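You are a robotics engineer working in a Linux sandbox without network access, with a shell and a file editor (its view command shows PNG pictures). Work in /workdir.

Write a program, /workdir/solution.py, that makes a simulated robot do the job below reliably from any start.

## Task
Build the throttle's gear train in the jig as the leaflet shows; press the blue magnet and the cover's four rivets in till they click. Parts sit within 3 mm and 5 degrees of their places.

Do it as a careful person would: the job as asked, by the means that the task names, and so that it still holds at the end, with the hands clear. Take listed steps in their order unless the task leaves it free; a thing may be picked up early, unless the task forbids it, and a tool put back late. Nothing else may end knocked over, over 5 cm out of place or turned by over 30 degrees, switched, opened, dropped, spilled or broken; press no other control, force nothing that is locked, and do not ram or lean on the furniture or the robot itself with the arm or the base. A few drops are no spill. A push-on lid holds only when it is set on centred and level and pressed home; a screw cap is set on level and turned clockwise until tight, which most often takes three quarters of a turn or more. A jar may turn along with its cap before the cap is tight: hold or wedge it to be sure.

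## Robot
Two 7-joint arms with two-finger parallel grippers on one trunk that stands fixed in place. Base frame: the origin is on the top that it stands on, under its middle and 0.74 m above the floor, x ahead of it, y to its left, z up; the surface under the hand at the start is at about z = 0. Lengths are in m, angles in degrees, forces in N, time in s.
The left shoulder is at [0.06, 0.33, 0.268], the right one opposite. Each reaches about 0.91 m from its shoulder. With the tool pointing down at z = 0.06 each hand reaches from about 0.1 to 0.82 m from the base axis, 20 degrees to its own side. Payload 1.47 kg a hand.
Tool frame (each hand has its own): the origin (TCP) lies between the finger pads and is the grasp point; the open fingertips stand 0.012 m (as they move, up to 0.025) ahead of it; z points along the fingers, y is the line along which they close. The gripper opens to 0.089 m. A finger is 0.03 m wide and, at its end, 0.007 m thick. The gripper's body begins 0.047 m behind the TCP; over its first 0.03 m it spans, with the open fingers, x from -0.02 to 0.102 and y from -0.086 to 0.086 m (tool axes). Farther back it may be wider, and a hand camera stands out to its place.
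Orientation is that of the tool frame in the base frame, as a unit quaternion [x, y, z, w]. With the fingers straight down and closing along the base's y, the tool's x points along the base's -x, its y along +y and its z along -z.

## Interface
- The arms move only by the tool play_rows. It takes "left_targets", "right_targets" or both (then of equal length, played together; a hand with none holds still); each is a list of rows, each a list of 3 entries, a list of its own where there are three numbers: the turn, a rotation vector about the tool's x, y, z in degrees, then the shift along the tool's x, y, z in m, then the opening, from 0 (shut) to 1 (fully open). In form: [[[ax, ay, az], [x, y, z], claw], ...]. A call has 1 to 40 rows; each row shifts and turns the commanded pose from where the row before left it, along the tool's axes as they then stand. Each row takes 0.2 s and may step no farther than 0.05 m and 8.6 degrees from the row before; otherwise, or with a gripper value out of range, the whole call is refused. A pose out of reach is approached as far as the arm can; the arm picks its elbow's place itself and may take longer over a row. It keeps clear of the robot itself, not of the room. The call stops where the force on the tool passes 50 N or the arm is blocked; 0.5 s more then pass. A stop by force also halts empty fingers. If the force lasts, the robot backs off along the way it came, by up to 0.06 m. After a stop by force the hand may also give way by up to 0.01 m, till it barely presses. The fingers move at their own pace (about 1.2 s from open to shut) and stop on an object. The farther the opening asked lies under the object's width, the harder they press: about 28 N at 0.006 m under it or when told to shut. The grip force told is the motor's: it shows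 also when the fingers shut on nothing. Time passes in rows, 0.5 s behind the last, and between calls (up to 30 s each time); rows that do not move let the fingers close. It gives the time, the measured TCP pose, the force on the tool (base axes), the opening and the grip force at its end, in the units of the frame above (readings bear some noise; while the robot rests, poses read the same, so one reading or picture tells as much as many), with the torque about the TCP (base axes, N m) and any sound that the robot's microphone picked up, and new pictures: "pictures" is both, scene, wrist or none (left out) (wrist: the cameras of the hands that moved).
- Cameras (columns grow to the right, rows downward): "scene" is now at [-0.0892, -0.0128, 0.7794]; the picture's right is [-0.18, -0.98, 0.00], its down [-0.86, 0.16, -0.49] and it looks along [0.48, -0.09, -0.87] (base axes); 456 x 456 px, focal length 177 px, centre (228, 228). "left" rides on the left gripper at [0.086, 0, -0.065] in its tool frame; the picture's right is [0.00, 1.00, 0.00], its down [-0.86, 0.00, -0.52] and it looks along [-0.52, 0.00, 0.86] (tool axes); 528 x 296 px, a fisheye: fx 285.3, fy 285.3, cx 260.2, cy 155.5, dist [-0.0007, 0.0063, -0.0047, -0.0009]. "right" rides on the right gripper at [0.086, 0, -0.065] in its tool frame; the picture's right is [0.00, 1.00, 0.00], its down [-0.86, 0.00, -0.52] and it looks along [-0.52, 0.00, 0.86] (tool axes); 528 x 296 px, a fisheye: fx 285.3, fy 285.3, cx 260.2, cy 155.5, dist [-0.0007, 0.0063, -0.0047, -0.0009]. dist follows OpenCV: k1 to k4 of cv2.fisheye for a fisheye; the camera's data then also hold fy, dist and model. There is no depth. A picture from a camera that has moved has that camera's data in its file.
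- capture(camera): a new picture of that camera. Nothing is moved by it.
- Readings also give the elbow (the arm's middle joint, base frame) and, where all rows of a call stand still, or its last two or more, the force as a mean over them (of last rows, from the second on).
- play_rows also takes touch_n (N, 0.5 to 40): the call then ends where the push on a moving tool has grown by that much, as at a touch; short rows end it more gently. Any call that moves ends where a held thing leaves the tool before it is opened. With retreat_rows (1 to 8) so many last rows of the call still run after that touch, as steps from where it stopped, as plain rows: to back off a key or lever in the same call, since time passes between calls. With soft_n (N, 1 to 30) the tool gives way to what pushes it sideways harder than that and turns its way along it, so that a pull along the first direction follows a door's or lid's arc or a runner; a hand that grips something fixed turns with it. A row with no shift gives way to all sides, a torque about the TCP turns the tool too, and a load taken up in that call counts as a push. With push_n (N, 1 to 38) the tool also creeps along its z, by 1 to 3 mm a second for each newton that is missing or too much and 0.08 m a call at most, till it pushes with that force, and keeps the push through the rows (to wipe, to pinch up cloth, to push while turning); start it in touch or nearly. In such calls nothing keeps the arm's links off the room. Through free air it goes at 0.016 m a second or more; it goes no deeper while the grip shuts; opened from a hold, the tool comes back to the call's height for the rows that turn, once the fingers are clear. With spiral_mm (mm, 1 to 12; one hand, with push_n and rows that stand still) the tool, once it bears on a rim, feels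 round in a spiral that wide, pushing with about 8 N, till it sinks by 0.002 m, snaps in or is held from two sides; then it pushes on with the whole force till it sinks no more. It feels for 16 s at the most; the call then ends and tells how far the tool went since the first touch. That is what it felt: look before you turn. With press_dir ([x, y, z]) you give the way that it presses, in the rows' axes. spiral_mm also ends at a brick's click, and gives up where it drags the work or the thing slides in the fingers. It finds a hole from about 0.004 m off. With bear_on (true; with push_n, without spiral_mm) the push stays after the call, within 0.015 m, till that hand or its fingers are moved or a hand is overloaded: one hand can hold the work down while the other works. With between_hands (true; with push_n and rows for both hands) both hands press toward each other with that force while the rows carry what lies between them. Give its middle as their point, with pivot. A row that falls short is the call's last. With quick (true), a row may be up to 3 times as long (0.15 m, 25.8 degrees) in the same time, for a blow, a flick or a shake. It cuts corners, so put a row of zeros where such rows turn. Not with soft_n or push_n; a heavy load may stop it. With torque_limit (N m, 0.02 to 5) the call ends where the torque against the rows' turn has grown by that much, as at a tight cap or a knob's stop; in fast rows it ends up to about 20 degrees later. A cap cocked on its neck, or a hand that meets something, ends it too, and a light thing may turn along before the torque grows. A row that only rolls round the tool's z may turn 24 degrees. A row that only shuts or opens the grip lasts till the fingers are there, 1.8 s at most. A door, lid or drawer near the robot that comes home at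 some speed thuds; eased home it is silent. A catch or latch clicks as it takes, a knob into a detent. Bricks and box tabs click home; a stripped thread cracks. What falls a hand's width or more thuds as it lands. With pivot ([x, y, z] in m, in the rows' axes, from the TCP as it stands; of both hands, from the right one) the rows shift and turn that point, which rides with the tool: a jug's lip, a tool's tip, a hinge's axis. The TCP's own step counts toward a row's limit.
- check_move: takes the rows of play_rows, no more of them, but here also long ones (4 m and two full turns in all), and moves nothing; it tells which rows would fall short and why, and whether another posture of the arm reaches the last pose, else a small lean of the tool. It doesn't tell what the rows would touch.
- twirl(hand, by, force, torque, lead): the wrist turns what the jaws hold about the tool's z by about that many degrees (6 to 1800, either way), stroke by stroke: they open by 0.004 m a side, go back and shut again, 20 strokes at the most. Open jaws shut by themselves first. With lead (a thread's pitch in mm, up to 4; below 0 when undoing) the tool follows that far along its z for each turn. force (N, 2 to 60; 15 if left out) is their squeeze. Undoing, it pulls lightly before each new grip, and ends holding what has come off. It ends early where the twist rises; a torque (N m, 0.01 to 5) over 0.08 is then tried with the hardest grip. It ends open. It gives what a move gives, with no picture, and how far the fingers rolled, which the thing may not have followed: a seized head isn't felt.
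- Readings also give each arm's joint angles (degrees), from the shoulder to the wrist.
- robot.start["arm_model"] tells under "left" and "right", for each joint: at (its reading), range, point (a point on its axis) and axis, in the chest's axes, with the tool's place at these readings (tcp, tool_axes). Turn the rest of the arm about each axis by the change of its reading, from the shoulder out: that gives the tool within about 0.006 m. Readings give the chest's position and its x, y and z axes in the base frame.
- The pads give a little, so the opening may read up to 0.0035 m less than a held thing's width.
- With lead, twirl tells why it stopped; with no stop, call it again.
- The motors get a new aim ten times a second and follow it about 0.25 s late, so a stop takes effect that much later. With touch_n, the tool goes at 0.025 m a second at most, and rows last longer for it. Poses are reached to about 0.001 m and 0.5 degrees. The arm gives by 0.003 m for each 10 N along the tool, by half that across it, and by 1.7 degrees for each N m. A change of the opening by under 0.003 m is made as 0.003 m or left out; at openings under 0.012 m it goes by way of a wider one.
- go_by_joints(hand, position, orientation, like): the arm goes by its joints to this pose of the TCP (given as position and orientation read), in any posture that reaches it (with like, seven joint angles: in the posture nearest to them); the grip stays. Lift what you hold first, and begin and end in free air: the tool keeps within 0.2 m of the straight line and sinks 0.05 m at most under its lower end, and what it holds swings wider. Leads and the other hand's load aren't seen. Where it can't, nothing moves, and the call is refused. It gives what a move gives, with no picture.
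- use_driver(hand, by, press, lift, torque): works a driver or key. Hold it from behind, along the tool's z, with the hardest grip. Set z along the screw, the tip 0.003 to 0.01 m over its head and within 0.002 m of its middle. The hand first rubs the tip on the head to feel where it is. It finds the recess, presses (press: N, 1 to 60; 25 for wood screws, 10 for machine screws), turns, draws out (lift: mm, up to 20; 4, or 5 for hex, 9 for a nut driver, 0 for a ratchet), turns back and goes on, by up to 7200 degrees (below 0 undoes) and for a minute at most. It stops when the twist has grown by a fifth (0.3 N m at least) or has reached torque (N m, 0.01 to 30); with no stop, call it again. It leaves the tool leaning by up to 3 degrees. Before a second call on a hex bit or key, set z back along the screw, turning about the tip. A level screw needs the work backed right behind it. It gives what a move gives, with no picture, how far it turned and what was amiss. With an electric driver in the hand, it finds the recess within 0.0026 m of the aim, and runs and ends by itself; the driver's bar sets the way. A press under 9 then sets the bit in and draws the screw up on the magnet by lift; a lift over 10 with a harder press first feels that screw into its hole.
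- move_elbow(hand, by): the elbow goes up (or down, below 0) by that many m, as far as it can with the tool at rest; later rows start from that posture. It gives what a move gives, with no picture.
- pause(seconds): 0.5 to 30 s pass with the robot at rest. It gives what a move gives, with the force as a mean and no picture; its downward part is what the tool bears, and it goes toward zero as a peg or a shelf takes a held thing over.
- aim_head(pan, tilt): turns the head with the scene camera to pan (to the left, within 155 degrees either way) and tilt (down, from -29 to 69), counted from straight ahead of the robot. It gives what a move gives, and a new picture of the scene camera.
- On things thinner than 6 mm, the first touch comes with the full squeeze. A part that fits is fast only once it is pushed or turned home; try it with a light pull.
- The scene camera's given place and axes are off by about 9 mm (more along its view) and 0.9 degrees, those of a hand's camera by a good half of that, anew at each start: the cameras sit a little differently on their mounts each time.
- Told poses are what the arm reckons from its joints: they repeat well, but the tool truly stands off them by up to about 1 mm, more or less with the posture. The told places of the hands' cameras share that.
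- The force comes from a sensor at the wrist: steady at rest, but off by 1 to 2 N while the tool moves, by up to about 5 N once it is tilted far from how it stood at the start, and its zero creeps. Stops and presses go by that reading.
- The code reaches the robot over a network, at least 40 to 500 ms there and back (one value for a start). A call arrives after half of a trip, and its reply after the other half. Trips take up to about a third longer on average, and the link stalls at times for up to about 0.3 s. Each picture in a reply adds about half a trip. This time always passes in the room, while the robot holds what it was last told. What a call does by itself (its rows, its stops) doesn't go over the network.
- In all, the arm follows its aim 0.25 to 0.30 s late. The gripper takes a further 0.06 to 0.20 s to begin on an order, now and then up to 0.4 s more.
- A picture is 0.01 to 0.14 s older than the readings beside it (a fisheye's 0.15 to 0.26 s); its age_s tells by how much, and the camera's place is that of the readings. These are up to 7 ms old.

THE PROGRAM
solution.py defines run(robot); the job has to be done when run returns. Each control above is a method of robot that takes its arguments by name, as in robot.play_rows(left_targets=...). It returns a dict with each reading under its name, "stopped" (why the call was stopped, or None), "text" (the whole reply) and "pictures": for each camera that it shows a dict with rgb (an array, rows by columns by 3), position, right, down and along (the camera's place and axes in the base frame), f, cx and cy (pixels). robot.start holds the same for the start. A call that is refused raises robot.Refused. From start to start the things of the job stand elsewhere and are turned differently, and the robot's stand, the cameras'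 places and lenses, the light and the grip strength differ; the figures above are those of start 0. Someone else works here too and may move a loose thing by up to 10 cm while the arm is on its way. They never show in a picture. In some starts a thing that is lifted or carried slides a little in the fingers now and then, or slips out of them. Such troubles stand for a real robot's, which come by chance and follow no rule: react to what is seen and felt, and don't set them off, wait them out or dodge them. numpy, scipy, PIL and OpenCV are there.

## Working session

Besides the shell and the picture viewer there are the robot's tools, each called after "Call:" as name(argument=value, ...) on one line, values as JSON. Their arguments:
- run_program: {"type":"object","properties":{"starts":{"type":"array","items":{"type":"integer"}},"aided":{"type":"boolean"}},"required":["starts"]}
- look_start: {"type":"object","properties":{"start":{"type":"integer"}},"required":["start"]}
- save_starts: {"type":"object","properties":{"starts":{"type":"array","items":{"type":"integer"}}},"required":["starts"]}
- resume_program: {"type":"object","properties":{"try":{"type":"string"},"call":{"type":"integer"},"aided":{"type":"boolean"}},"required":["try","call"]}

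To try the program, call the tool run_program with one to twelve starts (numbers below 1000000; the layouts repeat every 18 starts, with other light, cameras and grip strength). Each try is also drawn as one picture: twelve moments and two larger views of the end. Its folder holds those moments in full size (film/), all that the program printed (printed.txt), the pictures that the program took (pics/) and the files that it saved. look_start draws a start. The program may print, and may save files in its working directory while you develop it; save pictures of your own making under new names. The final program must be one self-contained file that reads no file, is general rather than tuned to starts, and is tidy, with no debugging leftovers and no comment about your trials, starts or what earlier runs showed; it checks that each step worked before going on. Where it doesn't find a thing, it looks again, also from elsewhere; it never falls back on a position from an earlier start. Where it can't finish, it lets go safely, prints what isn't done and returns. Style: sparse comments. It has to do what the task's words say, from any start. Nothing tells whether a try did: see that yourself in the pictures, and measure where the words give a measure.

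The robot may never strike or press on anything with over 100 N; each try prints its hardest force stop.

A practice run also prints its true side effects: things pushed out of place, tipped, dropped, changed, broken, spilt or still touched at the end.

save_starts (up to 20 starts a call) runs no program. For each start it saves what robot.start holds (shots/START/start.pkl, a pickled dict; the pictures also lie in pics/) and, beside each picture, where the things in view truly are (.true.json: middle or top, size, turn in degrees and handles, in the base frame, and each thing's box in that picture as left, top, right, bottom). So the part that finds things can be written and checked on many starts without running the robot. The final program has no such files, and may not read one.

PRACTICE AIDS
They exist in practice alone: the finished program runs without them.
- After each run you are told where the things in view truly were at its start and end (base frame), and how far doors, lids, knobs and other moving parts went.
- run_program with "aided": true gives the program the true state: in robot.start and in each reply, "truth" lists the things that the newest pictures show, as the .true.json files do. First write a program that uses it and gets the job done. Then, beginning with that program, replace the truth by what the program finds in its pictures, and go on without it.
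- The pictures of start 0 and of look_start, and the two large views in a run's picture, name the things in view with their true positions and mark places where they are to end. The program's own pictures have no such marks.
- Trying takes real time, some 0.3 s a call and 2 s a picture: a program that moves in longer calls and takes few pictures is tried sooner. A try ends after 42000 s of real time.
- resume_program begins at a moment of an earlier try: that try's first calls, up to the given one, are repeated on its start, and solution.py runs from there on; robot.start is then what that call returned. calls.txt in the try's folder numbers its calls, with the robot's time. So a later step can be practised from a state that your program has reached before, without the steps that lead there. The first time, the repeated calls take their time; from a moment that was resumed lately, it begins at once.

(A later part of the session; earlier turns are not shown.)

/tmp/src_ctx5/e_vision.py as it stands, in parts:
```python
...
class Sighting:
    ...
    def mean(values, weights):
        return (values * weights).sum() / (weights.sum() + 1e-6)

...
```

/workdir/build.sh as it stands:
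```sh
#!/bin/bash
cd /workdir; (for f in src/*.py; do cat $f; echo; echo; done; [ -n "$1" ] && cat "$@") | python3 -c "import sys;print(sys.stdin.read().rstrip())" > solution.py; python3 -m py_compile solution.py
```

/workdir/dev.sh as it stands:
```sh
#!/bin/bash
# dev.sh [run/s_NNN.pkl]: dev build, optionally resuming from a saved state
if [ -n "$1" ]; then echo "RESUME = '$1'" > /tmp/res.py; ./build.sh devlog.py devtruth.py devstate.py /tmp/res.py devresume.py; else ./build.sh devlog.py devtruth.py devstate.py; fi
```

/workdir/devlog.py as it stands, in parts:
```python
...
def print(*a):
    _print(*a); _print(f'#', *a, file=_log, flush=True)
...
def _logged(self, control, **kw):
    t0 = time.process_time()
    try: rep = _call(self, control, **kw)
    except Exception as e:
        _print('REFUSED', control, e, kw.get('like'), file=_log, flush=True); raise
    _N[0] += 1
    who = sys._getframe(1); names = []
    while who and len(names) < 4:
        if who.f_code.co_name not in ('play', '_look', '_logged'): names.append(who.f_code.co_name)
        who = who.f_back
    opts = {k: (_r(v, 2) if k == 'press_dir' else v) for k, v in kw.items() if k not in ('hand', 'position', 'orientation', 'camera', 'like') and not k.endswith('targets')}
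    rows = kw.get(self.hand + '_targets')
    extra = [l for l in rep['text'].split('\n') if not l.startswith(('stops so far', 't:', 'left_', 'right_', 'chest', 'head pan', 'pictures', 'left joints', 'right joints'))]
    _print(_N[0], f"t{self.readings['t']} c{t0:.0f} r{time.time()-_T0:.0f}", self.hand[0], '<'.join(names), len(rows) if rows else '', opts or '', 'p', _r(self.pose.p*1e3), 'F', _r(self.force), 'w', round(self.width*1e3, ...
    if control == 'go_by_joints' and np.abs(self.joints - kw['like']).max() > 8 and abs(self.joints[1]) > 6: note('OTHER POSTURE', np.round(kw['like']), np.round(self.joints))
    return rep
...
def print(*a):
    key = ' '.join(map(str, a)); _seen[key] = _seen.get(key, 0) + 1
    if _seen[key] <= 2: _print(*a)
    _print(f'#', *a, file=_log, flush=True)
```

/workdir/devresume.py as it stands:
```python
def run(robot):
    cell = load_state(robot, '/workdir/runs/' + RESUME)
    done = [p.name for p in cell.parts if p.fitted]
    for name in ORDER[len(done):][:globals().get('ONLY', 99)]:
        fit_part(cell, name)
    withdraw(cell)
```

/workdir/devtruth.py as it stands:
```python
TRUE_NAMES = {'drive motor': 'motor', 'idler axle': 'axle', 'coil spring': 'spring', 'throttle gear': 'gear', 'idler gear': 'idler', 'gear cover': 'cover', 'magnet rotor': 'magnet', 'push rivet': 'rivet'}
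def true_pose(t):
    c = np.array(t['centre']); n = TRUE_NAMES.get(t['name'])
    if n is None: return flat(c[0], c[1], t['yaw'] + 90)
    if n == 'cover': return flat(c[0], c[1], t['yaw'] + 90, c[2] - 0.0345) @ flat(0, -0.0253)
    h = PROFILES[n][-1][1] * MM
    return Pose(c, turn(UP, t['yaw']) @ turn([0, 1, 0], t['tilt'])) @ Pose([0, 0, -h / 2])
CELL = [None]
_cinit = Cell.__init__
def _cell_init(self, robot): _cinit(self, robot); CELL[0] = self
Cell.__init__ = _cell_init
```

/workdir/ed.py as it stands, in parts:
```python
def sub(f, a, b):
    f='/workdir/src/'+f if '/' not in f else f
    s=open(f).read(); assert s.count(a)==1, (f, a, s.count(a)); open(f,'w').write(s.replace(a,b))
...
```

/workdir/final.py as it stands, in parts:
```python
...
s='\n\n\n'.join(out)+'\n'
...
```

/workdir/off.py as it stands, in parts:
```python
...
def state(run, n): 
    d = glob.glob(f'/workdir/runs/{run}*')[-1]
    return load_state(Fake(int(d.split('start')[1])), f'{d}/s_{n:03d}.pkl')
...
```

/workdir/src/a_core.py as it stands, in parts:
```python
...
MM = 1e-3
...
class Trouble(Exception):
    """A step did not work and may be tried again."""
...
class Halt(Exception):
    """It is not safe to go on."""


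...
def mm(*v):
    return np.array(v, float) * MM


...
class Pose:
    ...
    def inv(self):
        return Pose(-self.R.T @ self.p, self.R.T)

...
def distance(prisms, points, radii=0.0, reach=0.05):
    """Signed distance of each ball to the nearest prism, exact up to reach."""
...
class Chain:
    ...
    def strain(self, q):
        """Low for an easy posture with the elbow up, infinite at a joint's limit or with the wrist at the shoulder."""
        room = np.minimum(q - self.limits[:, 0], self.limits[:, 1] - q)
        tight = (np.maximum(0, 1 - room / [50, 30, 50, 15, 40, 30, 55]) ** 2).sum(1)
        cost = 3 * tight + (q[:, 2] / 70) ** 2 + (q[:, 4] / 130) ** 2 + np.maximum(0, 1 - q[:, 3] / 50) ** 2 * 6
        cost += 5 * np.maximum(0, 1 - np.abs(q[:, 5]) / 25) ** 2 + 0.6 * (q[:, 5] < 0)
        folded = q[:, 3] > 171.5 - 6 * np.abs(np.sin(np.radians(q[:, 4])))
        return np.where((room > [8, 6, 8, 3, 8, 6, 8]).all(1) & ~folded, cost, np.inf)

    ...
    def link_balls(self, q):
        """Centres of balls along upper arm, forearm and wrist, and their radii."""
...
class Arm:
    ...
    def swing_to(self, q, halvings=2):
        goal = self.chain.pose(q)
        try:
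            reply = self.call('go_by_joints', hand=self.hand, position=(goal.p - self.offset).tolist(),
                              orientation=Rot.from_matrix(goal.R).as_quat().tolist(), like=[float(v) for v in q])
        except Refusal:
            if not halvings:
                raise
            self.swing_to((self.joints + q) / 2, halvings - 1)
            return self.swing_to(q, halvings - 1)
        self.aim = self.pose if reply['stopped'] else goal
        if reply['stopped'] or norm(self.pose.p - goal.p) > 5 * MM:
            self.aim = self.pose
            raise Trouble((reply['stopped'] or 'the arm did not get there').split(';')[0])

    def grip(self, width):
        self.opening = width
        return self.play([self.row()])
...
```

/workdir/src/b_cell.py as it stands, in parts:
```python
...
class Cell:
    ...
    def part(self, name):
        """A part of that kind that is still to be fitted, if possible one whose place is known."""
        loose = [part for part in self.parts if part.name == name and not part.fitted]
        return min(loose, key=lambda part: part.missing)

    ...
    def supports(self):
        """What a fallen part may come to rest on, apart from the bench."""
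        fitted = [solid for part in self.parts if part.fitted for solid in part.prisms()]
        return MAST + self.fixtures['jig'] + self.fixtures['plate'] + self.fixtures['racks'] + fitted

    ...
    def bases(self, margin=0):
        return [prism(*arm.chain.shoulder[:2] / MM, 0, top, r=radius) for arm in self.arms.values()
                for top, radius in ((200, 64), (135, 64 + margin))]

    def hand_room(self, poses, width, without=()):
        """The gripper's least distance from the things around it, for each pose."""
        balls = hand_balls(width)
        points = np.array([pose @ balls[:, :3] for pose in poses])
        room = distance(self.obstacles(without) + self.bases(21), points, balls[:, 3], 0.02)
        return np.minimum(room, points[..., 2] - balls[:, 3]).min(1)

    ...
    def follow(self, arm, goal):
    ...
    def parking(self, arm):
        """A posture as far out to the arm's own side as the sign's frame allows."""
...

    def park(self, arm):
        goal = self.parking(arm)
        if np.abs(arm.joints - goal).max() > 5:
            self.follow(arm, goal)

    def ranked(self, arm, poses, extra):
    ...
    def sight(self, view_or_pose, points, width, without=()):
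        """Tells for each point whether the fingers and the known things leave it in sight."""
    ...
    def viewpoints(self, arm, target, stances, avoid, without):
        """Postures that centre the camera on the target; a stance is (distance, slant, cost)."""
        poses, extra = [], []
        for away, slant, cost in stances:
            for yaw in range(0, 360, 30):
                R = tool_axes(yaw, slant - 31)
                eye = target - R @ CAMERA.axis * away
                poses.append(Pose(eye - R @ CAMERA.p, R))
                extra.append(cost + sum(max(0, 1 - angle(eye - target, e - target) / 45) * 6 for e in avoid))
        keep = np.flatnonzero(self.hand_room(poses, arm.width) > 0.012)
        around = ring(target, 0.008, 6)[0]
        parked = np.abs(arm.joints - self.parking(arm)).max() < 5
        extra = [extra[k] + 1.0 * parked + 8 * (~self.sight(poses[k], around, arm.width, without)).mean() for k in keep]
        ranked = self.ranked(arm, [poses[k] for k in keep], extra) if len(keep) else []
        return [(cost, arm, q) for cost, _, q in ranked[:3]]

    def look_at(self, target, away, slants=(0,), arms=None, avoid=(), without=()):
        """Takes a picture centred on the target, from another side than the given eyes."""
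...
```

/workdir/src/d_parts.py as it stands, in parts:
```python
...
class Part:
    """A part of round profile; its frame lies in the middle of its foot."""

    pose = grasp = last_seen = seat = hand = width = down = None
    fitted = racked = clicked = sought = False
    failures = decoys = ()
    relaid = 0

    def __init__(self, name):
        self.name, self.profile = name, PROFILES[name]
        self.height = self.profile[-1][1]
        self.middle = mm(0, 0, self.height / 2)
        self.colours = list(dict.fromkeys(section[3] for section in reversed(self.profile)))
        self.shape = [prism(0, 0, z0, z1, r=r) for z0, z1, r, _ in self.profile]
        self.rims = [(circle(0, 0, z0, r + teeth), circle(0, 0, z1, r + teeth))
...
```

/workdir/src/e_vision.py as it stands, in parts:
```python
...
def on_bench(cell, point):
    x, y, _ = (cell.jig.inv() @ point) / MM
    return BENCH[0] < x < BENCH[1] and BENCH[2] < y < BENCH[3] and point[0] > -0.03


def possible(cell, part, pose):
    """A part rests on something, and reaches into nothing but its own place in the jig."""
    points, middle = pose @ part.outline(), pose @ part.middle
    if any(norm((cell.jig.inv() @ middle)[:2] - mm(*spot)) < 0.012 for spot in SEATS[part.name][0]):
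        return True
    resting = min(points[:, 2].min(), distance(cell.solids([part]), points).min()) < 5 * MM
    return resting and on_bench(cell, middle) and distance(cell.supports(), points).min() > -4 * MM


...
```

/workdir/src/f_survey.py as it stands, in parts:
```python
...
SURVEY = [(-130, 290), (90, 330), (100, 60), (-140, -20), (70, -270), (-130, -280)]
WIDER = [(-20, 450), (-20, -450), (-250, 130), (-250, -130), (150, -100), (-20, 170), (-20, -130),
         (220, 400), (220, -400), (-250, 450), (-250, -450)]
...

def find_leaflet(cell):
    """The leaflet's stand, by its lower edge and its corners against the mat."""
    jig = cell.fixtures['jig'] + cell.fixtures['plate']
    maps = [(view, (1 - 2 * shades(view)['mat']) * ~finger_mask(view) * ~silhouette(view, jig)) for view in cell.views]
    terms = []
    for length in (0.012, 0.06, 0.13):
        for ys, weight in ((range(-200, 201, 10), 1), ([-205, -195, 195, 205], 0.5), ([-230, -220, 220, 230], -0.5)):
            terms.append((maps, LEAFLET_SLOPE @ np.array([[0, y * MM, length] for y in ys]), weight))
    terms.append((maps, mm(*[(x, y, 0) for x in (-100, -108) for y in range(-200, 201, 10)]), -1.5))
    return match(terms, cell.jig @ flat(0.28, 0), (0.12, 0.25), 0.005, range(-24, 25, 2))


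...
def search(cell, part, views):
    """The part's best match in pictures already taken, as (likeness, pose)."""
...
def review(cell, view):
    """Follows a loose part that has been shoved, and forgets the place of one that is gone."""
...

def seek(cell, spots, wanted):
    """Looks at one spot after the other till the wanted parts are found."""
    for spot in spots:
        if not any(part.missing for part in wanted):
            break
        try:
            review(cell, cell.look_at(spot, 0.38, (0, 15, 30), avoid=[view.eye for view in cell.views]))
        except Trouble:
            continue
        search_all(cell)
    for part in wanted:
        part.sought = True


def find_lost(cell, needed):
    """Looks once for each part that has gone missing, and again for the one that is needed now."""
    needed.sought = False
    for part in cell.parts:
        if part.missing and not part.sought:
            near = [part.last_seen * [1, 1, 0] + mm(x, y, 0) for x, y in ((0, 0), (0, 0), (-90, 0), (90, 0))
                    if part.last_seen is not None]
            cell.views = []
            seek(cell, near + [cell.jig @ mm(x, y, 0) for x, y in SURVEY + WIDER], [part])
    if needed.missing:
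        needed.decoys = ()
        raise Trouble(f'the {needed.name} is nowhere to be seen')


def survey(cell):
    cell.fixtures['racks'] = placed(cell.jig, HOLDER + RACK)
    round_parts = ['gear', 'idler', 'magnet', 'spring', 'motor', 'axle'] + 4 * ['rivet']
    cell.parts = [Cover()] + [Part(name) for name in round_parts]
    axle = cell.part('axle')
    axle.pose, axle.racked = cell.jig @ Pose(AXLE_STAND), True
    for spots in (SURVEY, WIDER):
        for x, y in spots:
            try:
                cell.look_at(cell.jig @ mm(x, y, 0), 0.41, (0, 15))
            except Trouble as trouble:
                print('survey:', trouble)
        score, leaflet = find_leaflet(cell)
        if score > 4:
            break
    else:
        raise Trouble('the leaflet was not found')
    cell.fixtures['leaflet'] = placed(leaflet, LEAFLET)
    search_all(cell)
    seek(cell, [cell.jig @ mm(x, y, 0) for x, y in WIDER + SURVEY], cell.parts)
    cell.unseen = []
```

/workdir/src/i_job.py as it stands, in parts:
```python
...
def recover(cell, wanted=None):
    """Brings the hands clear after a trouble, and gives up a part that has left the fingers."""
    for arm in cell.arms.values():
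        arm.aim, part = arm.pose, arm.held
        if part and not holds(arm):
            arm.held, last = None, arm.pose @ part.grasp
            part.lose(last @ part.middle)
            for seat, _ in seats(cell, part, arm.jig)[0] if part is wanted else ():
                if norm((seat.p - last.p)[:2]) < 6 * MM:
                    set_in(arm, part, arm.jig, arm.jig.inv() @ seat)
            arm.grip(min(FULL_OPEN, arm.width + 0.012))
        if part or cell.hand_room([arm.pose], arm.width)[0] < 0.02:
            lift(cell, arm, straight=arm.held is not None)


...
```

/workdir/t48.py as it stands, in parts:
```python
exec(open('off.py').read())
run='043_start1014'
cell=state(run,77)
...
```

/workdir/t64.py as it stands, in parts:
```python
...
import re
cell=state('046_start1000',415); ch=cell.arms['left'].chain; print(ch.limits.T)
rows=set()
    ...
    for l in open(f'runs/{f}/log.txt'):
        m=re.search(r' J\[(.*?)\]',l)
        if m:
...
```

View /workdir/v/m.png

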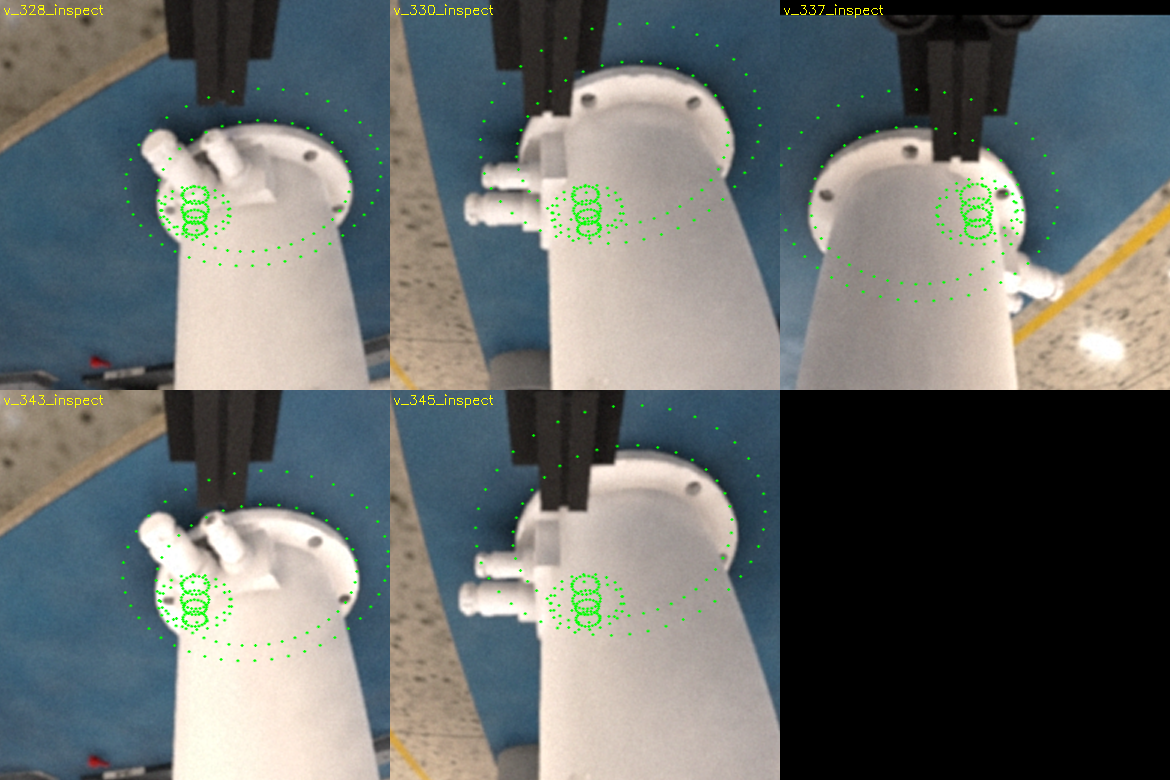

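```bash
cd /workdir && python3 - <<'E'
from ed import *
sub('e_vision.py','''    return resting and on_bench(cell, middle) and distance(cell.supports(), points).min() > -4 * MM''',
'''    return resting and on_bench(cell, middle) and distance(cell.supports() + cell.bases(), points).min() > -4 * MM''')
sub('a_core.py','''        """Low for an easy posture with the elbow up, infinite at a joint's limit or with the wrist at the shoulder."""''',
'''        """Low for an easy posture with the elbow up, infinite at a joint's limit or with the arm folded or rearing."""''')
sub('a_core.py','''        return np.where((room > [8, 6, 8, 3, 8, 6, 8]).all(1) & ~folded, cost, np.inf)''',
'''        rearing = q[:, 1] + q[:, 3] < 65
        return np.where((room > [8, 6, 8, 3, 8, 6, 8]).all(1) & ~folded & ~rearing, cost, np.inf)''')
sub('a_core.py','''            raise Trouble((reply['stopped'] or 'the arm did not get there').split(';')[0])
''','''            raise Trouble((reply['stopped'] or 'the arm did not get there').split(';')[0])
        if np.abs(np.subtract(*self.chain.link_balls([q, self.joints])[0])).max() > 0.04:
            raise Trouble('the arm took another posture')
''')
sub('f_survey.py','''            break
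        try:
            review(cell, cell.look_at(spot, 0.38, (0, 15, 30), avoid=[view.eye for view in cell.views]))
''','''            break
        try:
            review(cell, cell.look_at(spot, 0.38, (0, 15, 30), avoid=[view.eye for view in cell.views]))
''')
sub('f_survey.py','''def find_leaflet(cell):''','''def bench_spots(cell, places):
    return [spot for spot in (cell.jig @ mm(x, y, 0) for x, y in places) if on_bench(cell, spot)]


def find_leaflet(cell):''')
sub('f_survey.py','''            near = [part.last_seen * [1, 1, 0] + mm(x, y, 0) for x, y in ((0, 0), (0, 0), (-90, 0), (90, 0))
                    if part.last_seen is not None]
            cell.views = []
            seek(cell, near + [cell.jig @ mm(x, y, 0) for x, y in SURVEY + WIDER], [part])
    if needed.missing:
        needed.decoys = ()
        raise Trouble(f'the {needed.name} is nowhere to be seen')
''','''            near = [(cell.jig.inv() @ part.last_seen)[:2] / MM + (ahead, 0) for ahead in (0, 0, -90, 90)
                    if part.last_seen is not None]
            cell.views = []
            seek(cell, near + SURVEY + WIDER, [part])
    if needed.missing:
        needed.decoys, needed.searches = (), needed.searches + 1
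        raise (Trouble if needed.searches < 5 else Halt)(f'the {needed.name} is nowhere to be seen')
''')
sub('f_survey.py','''def seek(cell, spots, wanted):
    """Looks at one spot after the other till the wanted parts are found."""
    for spot in spots:''','''def seek(cell, places, wanted):
    """Looks at one place after the other till the wanted parts are found."""
    for spot in bench_spots(cell, places):''')
sub('f_survey.py','''    for spots in (SURVEY, WIDER):
        for x, y in spots:
            try:
                cell.look_at(cell.jig @ mm(x, y, 0), 0.41, (0, 15))''','''    for places in (SURVEY, WIDER):
        for spot in bench_spots(cell, places):
            try:
                cell.look_at(spot, 0.41, (0, 15))''')
sub('f_survey.py','''    seek(cell, [cell.jig @ mm(x, y, 0) for x, y in WIDER + SURVEY], cell.parts)''','''    seek(cell, WIDER + SURVEY, cell.parts)''')
sub('d_parts.py','    relaid = 0','    relaid = searches = 0')
sub('a_core.py','"""It is not safe to go on."""','"""It is not safe or of no use to go on."""')
sub('b_cell.py','''    def park(self, arm):
        goal = self.parking(arm)
        if np.abs(arm.joints - goal).max() > 5:
            self.follow(arm, goal)
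''','''    def parked(self, arm):
        return np.abs(arm.joints - self.parking(arm)).max() < 5

    def park(self, arm):
        if not self.parked(arm):
            self.follow(arm, self.parking(arm))
''')
sub('b_cell.py','''        parked = np.abs(arm.joints - self.parking(arm)).max() < 5
        extra = [extra[k] + 1.0 * parked + 8 * (~self.sight(poses[k], around, arm.width, without)).mean() for k in keep]
''','''        extra = [extra[k] + self.parked(arm) + 8 * (~self.sight(poses[k], around, arm.width, without)).mean()
                 for k in keep]
''')
sub('i_job.py','''        if part or cell.hand_room([arm.pose], arm.width)[0] < 0.02:''','''        if part or not cell.parked(arm) and cell.hand_room([arm.pose], arm.width)[0] < 0.02:''')
E
python3 final.py; cat t45.py; python3 - <<'E'
# how far the links of planned and reached postures differ in ordinary runs
from off import *
import re
cell=state('046_start1000',415); ch=cell.arms['left'].chain
for f in sorted(glob.glob('runs/0[34]*/log.txt')):
    if '043_start1014' in f: continue
    for l in open(f):
        if 'OTHER POSTURE' in l:
            a,b=[np.array([float(x) for x in s.split()]) for s in re.findall(r'\[(.*?)\]',l)]
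            print(f[5:19],round(np.abs(np.subtract(*ch.link_balls(np.array([a,b]))[0])).max()/MM),end='; ')
E
```

```text
unused local usual pose
unused local faces up
unused local faces eye
2278 lines
# random layouts: can every part be fetched? t45.py first last
from off import *
import time
from multiprocessing import Pool
def note(*a): pass
BOX=dict(cover=(-210,150,-400,-110),gear=(-205,180,100,450),idler=(-180,150,-20,370),magnet=(-215,160,-235,200),spring=(-190,165,-125,465),motor=(-205,175,-100,420),rivet=(-235,165,-405,185))
def scramble(seed):
    rng=np.random.default_rng(seed); cell=layout(seed%18)
    for p in cell.parts:
        if p.name!='axle': p.pose=None
    for p in cell.parts:
        if p.name=='axle': continue
        while True:
            a,b,c,d=BOX[p.name]; spot=cell.jig@mm(rng.uniform(a,b),rng.uniform(c,d),0)
            R=turn(UP,rng.uniform(0,360))@turn([0,1,0],RESTS[p.name][0] if p.profile else 0)
            pose=on_spot(p,R,spot); pts=np.vstack([pose@(p.middle+(p.outline()-p.middle)*f) for f in (1,0.7,0.3)])
            if spot[0]>0.045 and min(norm((spot-a.chain.shoulder)[:2]) for a in cell.arms.values())>0.1 and norm(spot[:2])>0.12 and distance(cell.solids()+cell.bases(),pts).min()>0.002: break
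        p.pose=levelled(pose) if p.profile else pose
    return cell
def reach(cell,arm,q,width,held=None):
    set_joints(cell.other(arm),cell.parking(cell.other(arm)))
    arm.readings[f'{arm.hand}_gripper_width']=width
    r=cell.route(arm,q)
    if r is None: return False
    arm.trail=arm.trail[-4:]+[arm.joints]+r; set_joints(arm,q); return True
def move(cell,part,plan,targets,rise,log):
    arm=plan.pick.arm
    if not reach(cell,arm,plan.pick.posture,plan.pick.opening): log.append('NOWAY-pick'); set_joints(arm,plan.pick.posture)
    part.grasp=plan.grip.tool.inv(); part.pose=None; part.width=plan.grip.width; arm.held=part
    f=put_stations(cell,part,plan.grip.tool,part.width,targets,rise,[arm],least=-1.5*MM)
    if not reach(cell,arm,f[0].posture,part.width): log.append('NOWAY-put'); set_joints(arm,f[0].posture)
    arm.held=part.grasp=None; return arm,targets[f[0].index][0]
def relay(cell,part,bar,log):
    f=plan_relay(cell,part,bar)
    if f:
        _,pose=move(cell,part,f[0],f[1],HOVER,log); part.relaid+=1
        tilt=min(RESTS[part.name],key=lambda t:abs(t-angle(pose.axis,UP))) if part.profile else 0
        part.pose=on_spot(part,levelled(Pose(R=turn(UP,heading(pose.axis))@turn([0,1,0],tilt))).R if part.profile else pose.R,pose@part.middle)
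        log.append(f'relay:{part.name}{f[0].grip.name}{f[0].cost:.0f}')
    return bool(f)
def one(seed):
    cell=scramble(seed); out=[]; t0=time.process_time()
    for name in ORDER:
        part=cell.part(name); log=[]; where=np.round((part.pose@part.middle)[:2]*1e3)
        for k in range(6):
            spot=part.pose@part.middle
            V=[v for arm in cell.arms.values() for v in cell.viewpoints(arm,spot,[(0.17,s,0) for s in (0,20,40)]+[(0.24,s,0) for s in (-45,-25,10,45)],[],[part])]
            if not V: log.append('NOVIEW')
            plan=plan_move(cell,part,[(part.pose,0)],*seats(cell,part,cell.jig),most=5.9); cost=plan.cost if plan else np.inf
            if cost>8.5+3*part.relaid and relay(cell,part,cost-2.5,log): continue
            if plan:
                arm,seat=move(cell,part,plan,*seats(cell,part,cell.jig),log); part.racked=False
                set_in(arm,part,cell.jig,cell.jig.inv()@seat)
                if cost>8.5: log.append(f'cost{cost:.0f}')
                break
            f=part.profile and abs(part.pose.axis[2])<0.45 and plan_roll(cell,part)
            if f: part.pose=part.pose.moved(f[2]); log.append('roll'); continue
            bl=[o for o in cell.parts if o is not part and not o.fitted and distance(o.prisms(),part.pose@part.outline()).min()<0.045]
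            if not any(relay(cell,o,np.inf,log) for o in bl): break
        if not part.fitted: log.append('FAIL'); part.fitted=True; part.pose=None; part.seat=None
        if log: out.append(f'{name}{where}: '+' '.join(log))
    print(seed,round(time.process_time()-t0),' | '.join(out),flush=True)
if __name__=='__main__':
    with Pool(int(sys.argv[3])) as p: p.map(one,range(int(sys.argv[1]),int(sys.argv[2])),1)
030_start36/lo 6; 030_start36/lo 6; 030_start36/lo 6; 030_start36/lo 7; 030_start36/lo 4; 030_start36/lo 2; 030_start36/lo 6; 030_start36/lo 8; 030_start36/lo 1; 030_start36/lo 5; 030_start38/lo 6; 030_start38/lo 3; 030_start38/lo 3; 030_start40/lo 2; 030_start40/lo 9; 030_start40/lo 1; 030_start40/lo 8; 030_start44/lo 1; 030_start44/lo 2; 032_start31/lo 3; 032_start32/lo 27; 034_start30/lo 245; 036_start51/lo 5; 038_start73/lo 132; 042_start1033/ 196; 046_start1000/ 170; 046_start1000/ 75; 046_start1000/ 74; 046_start1000/ 147; 046_start1000/ 146; 046_start1000/ 158; 046_start1000/ 127; 046_start1000/ 126; 046_start1000/ 95; 046_start1000/ 456; 046_start1000/ 438; 046_start1000/ 104; 046_start1000/ 104; 046_start1000/ 232; 046_start1000/ 110; 046_start1000/ 110; 046_start1000/ 257; 046_start1000/ 112; 046_start1000/ 194; 046_start1000/ 250; 046_start1000/ 116; 046_start1000/ 250; 046_start1000/ 303; 046_start1000/ 101; 
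```

```bash
cd /workdir && python3 - <<'E'
import re,numpy as np
prev={}; last=None; bad={}
for l in open('runs/046_start1000/log.txt'):
    m=re.search(r' J\[(.*?)\]',l)
    if m:
        h=l.split()[4]; frm=prev.get(h); wasbad=bad.get(h); prev[h]=m.group(1); bad[h]=False; n=l.split()[0]
    if 'OTHER' in l:
        bad[h]=True
        if not wasbad: print(n,h,frm,l[15:].strip())
E
```

```text
792 l   0 -40   0 132   0  89   0 [  9. -65.  -6. 126. -16.  83. -15.] [ -54.  -36.    9.   99. -156.  -84.  122.]
796 l  34 -67  26 122  -8  59  -7 [ 62. -78.  33. 129.  40. 107. -49.] [ 78. -69.  32. 131.  32.  97. -38.]
799 l  61 -65  37 147  34  92 -70 [ 62. -78.  33. 129.  40. 107. -49.] [ 78. -69.  33. 130.  32.  97. -38.]
864 l   0 -40   0 132   0  89   0 [ 67. -77.  11. 135.  22.  97. -65.] [  61.  -48.   15.  117. -158.  -85.  112.]
866 l   60  -50   18  121 -134  -63   89 [  68.  -67.   13.  121. -122.  -58.   80.] [ 106.  -56.   21.  115. -173.  -41.  126.]
942 l   0 -40   0 132   0  89   0 [ 33. -69.   9. 129.   9.  84. -28.] [  -4.  -46.   15.  105. -152.  -87.  128.]
945 l  31 -72  16 115 -67  -3  36 [ 66. -98.  17. 126.  17.  79. -56.] [ 93. -84.  26. 126. -15.  71. -24.]
1017 l   0 -40   0 132   0  89   0 [  8. -70.  -5. 125.   5.  81. -17.] [ -28.  -39.   -3.   99. -150.  -87.  135.]
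1019 l   -4  -50    7  113 -105  -40   81 [ 21. -60.  17. 126. -60.   7.  27.] [ 55. -53.  10. 123. -91.  33.  40.]
1251 l   4 -27  -2  96  26 100 -24 [-36. -87.  -6. 123.  23. 128.  35.] [-160.  -62.   -5.  116.  -16.  152. -119.]
1254 l -78 -54  -2 149   8  96  41 [-36. -87.  -6. 123.  23. 128.  35.] [-149.  -63.   -8.  115.  -11.  154. -104.]
1303 l   0 -41   0 132   0  89   0 [ 68. -94.  32. 140.  19.  97. -68.] [ 89. -82.  32. 141.   6.  92. -50.]
1306 l  61 -65  37 147  34  93 -70 [ 68. -94.  32. 140.  19.  97. -68.] [ 89. -81.  32. 141.   6.  92. -50.]
1370 l   0 -40   0 132   0  89   0 [ 62. -99.  20. 148.  -7.  71. -50.] [ 109.  -47.   23.  129.  132.  -88. -175.]
1409 l   2 -56  -3 126  10 101 -12 [  4. -72.  -6. 120.  20. 113. -25.] [-21. -69.  -6. 118.  28. 122. -43.]
1416 l  52 -57  22 123  18 110 -81 [  4. -72.  -6. 120.  20. 113. -25.] [-21. -69.  -6. 118.  28. 122. -43.]
1423 l   0 -40   0 132   0  89   0 [  4. -72.  -6. 120.  20. 113. -25.] [ -87.  -62.   -3.  110.   31.  153. -100.]
1431 l  14 -46  -4 108  11 102 -44 [  4. -72.  -6. 120.  20. 113. -25.] [-45. -66.  -6. 115.  33. 133. -62.]
1605 l  36 -65   7 135  24  85 -32 [ 71. -89.  14. 138.  49.  81. -64.] [ 158.  -42.    9.  115.  146.  -68. -166.]
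1610 l  61 -66  36 147  34  93 -70 [ 71. -89.  14. 138.  49.  81. -64.] [ 158.  -42.    9.  114.  146.  -68. -167.]
1755 l  31 -60   2 133  22  85 -28 [ 61. -79.   4. 133.  43.  82. -56.] [ 155.  -48.    0.  109.  143.  -75. -160.]
```

```bash
cd /workdir && OMP_NUM_THREADS=1 timeout 570 python3 t45.py 0 36 2 2>&1 | grep -c . ; OMP_NUM_THREADS=1 timeout 1 true
```

```text
14
```

```bash
cd /workdir && pkill -f t45.py; ./dev.sh
```

```text
(no output)
```

Call:
run_program(starts=[1072,1073,1074,1075,1076,1077], aided=true)

```text
start 1072: the program ran to its end; ended at 1021 s after 548 calls; force stops 0; side effects: none; picture: runs/047_start1072/film.png
truly, at the start (base frame, m): drive motor middle [0.286, 0.098, 0.032], turned -94.0 degrees; idler axle middle [0.145, 0.138, 0.029], turned -45.0 degrees; coil spring middle [0.398, -0.025, 0.006], turned -32.0 degrees; throttle gear middle [0.177, 0.303, 0.008], turned -136.0 degrees; idler gear middle [0.109, -0.004, 0.014], turned 8.0 degrees; gear cover middle [0.54, -0.205, 0.035], turned 133.0 degrees; magnet rotor middle [0.235, 0.012, 0.007], turned 13.0 degrees; push rivet middle [0.168, -0.138, 0.007], turned -152.0 degrees; push rivet middle [0.458, -0.041, 0.007], turned -93.0 degrees; push rivet middle [0.375, -0.479, 0.007], turned -16.0 degrees; push rivet middle [0.461, -0.15, 0.007], turned 35.0 degrees; gear train leaflet middle [0.593, 0.045, 0.133], turned -48.0 degrees
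truly, at the end (base frame, m): gear cover middle [0.345, -0.119, 0.113], turned -45.0 degrees; push rivet middle [0.349, -0.062, 0.102], turned -46.0 degrees; push rivet middle [0.4, -0.1, 0.102], turned 88.0 degrees; push rivet middle [0.288, -0.123, 0.102], turned -93.0 degrees; push rivet middle [0.326, -0.173, 0.102], turned 135.0 degrees
rivet: the rivet is not to be seen in its place
rivet: a move was refused: it found no way there; nothing moved
rivet: the rivet is not between the fingers
The gear train is built; the magnet and all four rivets clicked.

start 1073: the program ran to its end; ended at 1014 s after 511 calls; force stops 0; side effects: none; picture: runs/047_start1073/film.png
truly, at the start (base frame, m): drive motor middle [0.433, 0.512, 0.032], turned -178.0 degrees; idler axle middle [0.3, 0.445, 0.029], turned -90.0 degrees; coil spring middle [0.398, 0.032, 0.006], turned -105.0 degrees; throttle gear middle [0.166, 0.317, 0.008], turned -149.0 degrees; idler gear middle [0.199, 0.259, 0.014], turned -102.0 degrees; gear cover middle [0.209, -0.294, 0.035], turned 154.0 degrees; magnet rotor middle [0.404, 0.178, 0.007], turned 170.0 degrees; push rivet middle [0.374, 0.105, 0.007], turned 143.0 degrees; push rivet middle [0.388, -0.095, 0.007], turned 76.0 degrees; push rivet middle [0.151, 0.168, 0.007], turned -166.0 degrees; push rivet middle [0.291, -0.096, 0.007], turned -17.0 degrees; gear train leaflet middle [0.559, 0.035, 0.133], turned -90.0 degrees
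truly, at the end (base frame, m): gear cover middle [0.26, 0.123, 0.113], turned -90.0 degrees; push rivet middle [0.208, 0.097, 0.102], turned -151.0 degrees; push rivet middle [0.303, 0.159, 0.102], turned -15.0 degrees; push rivet middle [0.312, 0.097, 0.102], turned 3.0 degrees
rivet: a move was refused: it found no way there; nothing moved
The gear train is built; the magnet and all four rivets clicked.

start 1074: the program ran to its end; ended at 1162 s after 519 calls; force stops 0; side effects: none; picture: runs/047_start1074/film.png
truly, at the start (base frame, m): drive motor middle [0.35, -0.152, 0.032], turned 138.0 degrees; idler axle middle [0.3, 0.295, 0.029], turned -90.0 degrees; coil spring middle [0.358, -0.036, 0.006], turned 168.0 degrees; throttle gear middle [0.058, 0.136, 0.008], turned -122.0 degrees; idler gear middle [0.225, 0.314, 0.014], turned 103.0 degrees; gear cover middle [0.347, -0.341, 0.035], turned 51.0 degrees; magnet rotor middle [0.047, -0.094, 0.007], turned -140.0 degrees; push rivet middle [0.179, -0.119, 0.007], turned 42.0 degrees; push rivet middle [0.128, -0.242, 0.007], turned -30.0 degrees; push rivet middle [0.282, -0.177, 0.007], turned 47.0 degrees; push rivet middle [0.415, -0.21, 0.007], turned 53.0 degrees; gear train leaflet middle [0.54, 0.074, 0.133], turned -79.0 degrees
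truly, at the end (base frame, m): gear cover middle [0.26, -0.028, 0.113], turned -90.0 degrees; push rivet middle [0.217, 0.009, 0.102], turned 136.0 degrees; push rivet middle [0.303, 0.009, 0.102], turned 1.0 degrees; push rivet middle [0.312, -0.053, 0.102], turned -20.0 degrees; push rivet middle [0.208, -0.053, 0.102], turned 122.0 degrees
The gear train is built; the magnet and all four rivets clicked.

start 1075: the program ran to its end; ended at 1092 s after 501 calls; force stops 0; side effects: none; picture: runs/047_start1075/film.png
truly, at the start (base frame, m): drive motor middle [0.467, 0.273, 0.032], turned 16.0 degrees; idler axle middle [0.4, 0.345, 0.029], turned -90.0 degrees; coil spring middle [0.206, 0.163, 0.006], turned -76.0 degrees; throttle gear middle [0.301, 0.267, 0.008], turned -63.0 degrees; idler gear middle [0.312, 0.252, 0.02], turned 122.0 degrees; gear cover middle [0.448, -0.122, 0.035], turned 20.0 degrees; magnet rotor middle [0.165, -0.053, 0.007], turned -86.0 degrees; push rivet middle [0.277, 0.046, 0.007], turned -128.0 degrees; push rivet middle [0.259, -0.383, 0.007], turned -31.0 degrees; push rivet middle [0.387, -0.297, 0.007], turned 11.0 degrees; push rivet middle [0.501, -0.248, 0.007], turned 110.0 degrees; gear train leaflet middle [0.662, 0.115, 0.133], turned -86.0 degrees
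truly, at the end (base frame, m): drive motor middle [0.36, 0.059, 0.074], turned -48.0 degrees; coil spring middle [0.12, 0.178, 0.006], turned -82.0 degrees; throttle gear middle [0.301, 0.267, 0.008], turned -63.0 degrees; idler gear middle [0.312, 0.252, 0.02], turned 122.0 degrees; gear cover middle [0.448, -0.122, 0.035], turned 20.0 degrees; magnet rotor middle [0.165, -0.053, 0.007], turned -86.0 degrees; push rivet middle [0.277, 0.046, 0.007], turned -128.0 degrees; push rivet middle [0.259, -0.383, 0.007], turned -31.0 degrees; push rivet middle [0.387, -0.297, 0.007], turned 11.0 degrees; push rivet middle [0.501, -0.248, 0.007], turned 110.0 degrees
axle: the axle is not in its place
axle: the axle could not be measured
axle: the axle could not be measured
axle: the axle is not between the fingers
axle: the axle is not between the fingers
axle: the axle is no longer in its holder
axle: the axle is no longer in its holder
the spring is no longer where it was
axle: no grip was found for the axle
Stopped, as the axle could not be fitted. Not fitted: axle, spring, gear, magnet, idler, cover, rivet, rivet, rivet, rivet.

start 1076: the program ran to its end; ended at 805 s after 448 calls; force stops 0; side effects: none; picture: runs/047_start1076/film.png
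truly, at the start (base frame, m): drive motor middle [0.359, -0.003, 0.032], turned 33.0 degrees; idler axle middle [0.4, 0.195, 0.029], turned -90.0 degrees; coil spring middle [0.408, 0.31, 0.006], turned 121.0 degrees; throttle gear middle [0.319, 0.189, 0.008], turned -177.0 degrees; idler gear middle [0.24, 0.208, 0.014], turned -73.0 degrees; gear cover middle [0.418, -0.425, 0.035], turned 179.0 degrees; magnet rotor middle [0.211, -0.191, 0.007], turned 5.0 degrees; push rivet middle [0.303, -0.505, 0.007], turned 104.0 degrees; push rivet middle [0.442, -0.29, 0.007], turned -111.0 degrees; push rivet middle [0.246, -0.339, 0.007], turned -72.0 degrees; push rivet middle [0.438, -0.209, 0.01], turned -18.0 degrees; gear train leaflet middle [0.641, -0.232, 0.133], turned -91.0 degrees
truly, at the end (base frame, m): gear cover middle [0.36, -0.127, 0.113], turned -90.0 degrees; push rivet middle [0.317, -0.091, 0.102], turned 174.0 degrees; push rivet middle [0.403, -0.091, 0.102], turned 44.0 degrees; push rivet middle [0.412, -0.153, 0.102], turned 106.0 degrees; push rivet middle [0.308, -0.153, 0.102], turned 125.0 degrees
The gear train is built; the magnet and all four rivets clicked.

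start 1077: the program ran to its end; ended at 948 s after 494 calls; force stops 0; side effects: none; picture: runs/047_start1077/film.png
truly, at the start (base frame, m): drive motor middle [0.302, 0.261, 0.032], turned -78.0 degrees; idler axle middle [0.4, 0.445, 0.029], turned -90.0 degrees; coil spring middle [0.273, 0.133, 0.006], turned 162.0 degrees; throttle gear middle [0.475, 0.37, 0.008], turned -9.0 degrees; idler gear middle [0.507, 0.199, 0.014], turned -57.0 degrees; gear cover middle [0.448, -0.201, 0.035], turned 58.0 degrees; magnet rotor middle [0.265, 0.076, 0.007], turned 35.0 degrees; push rivet middle [0.452, -0.051, 0.007], turned 104.0 degrees; push rivet middle [0.188, -0.023, 0.007], turned 66.0 degrees; push rivet middle [0.236, 0.231, 0.007], turned -25.0 degrees; push rivet middle [0.181, 0.185, 0.007], turned -54.0 degrees; gear train leaflet middle [0.656, 0.133, 0.133], turned -89.0 degrees
truly, at the end (base frame, m): gear cover middle [0.359, 0.123, 0.113], turned -90.0 degrees; push rivet middle [0.308, 0.097, 0.102], turned -138.0 degrees; push rivet middle [0.317, 0.159, 0.102], turned -179.0 degrees; push rivet middle [0.412, 0.097, 0.102], turned -15.0 degrees
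The gear train is built; the magnet and all four rivets clicked.
```

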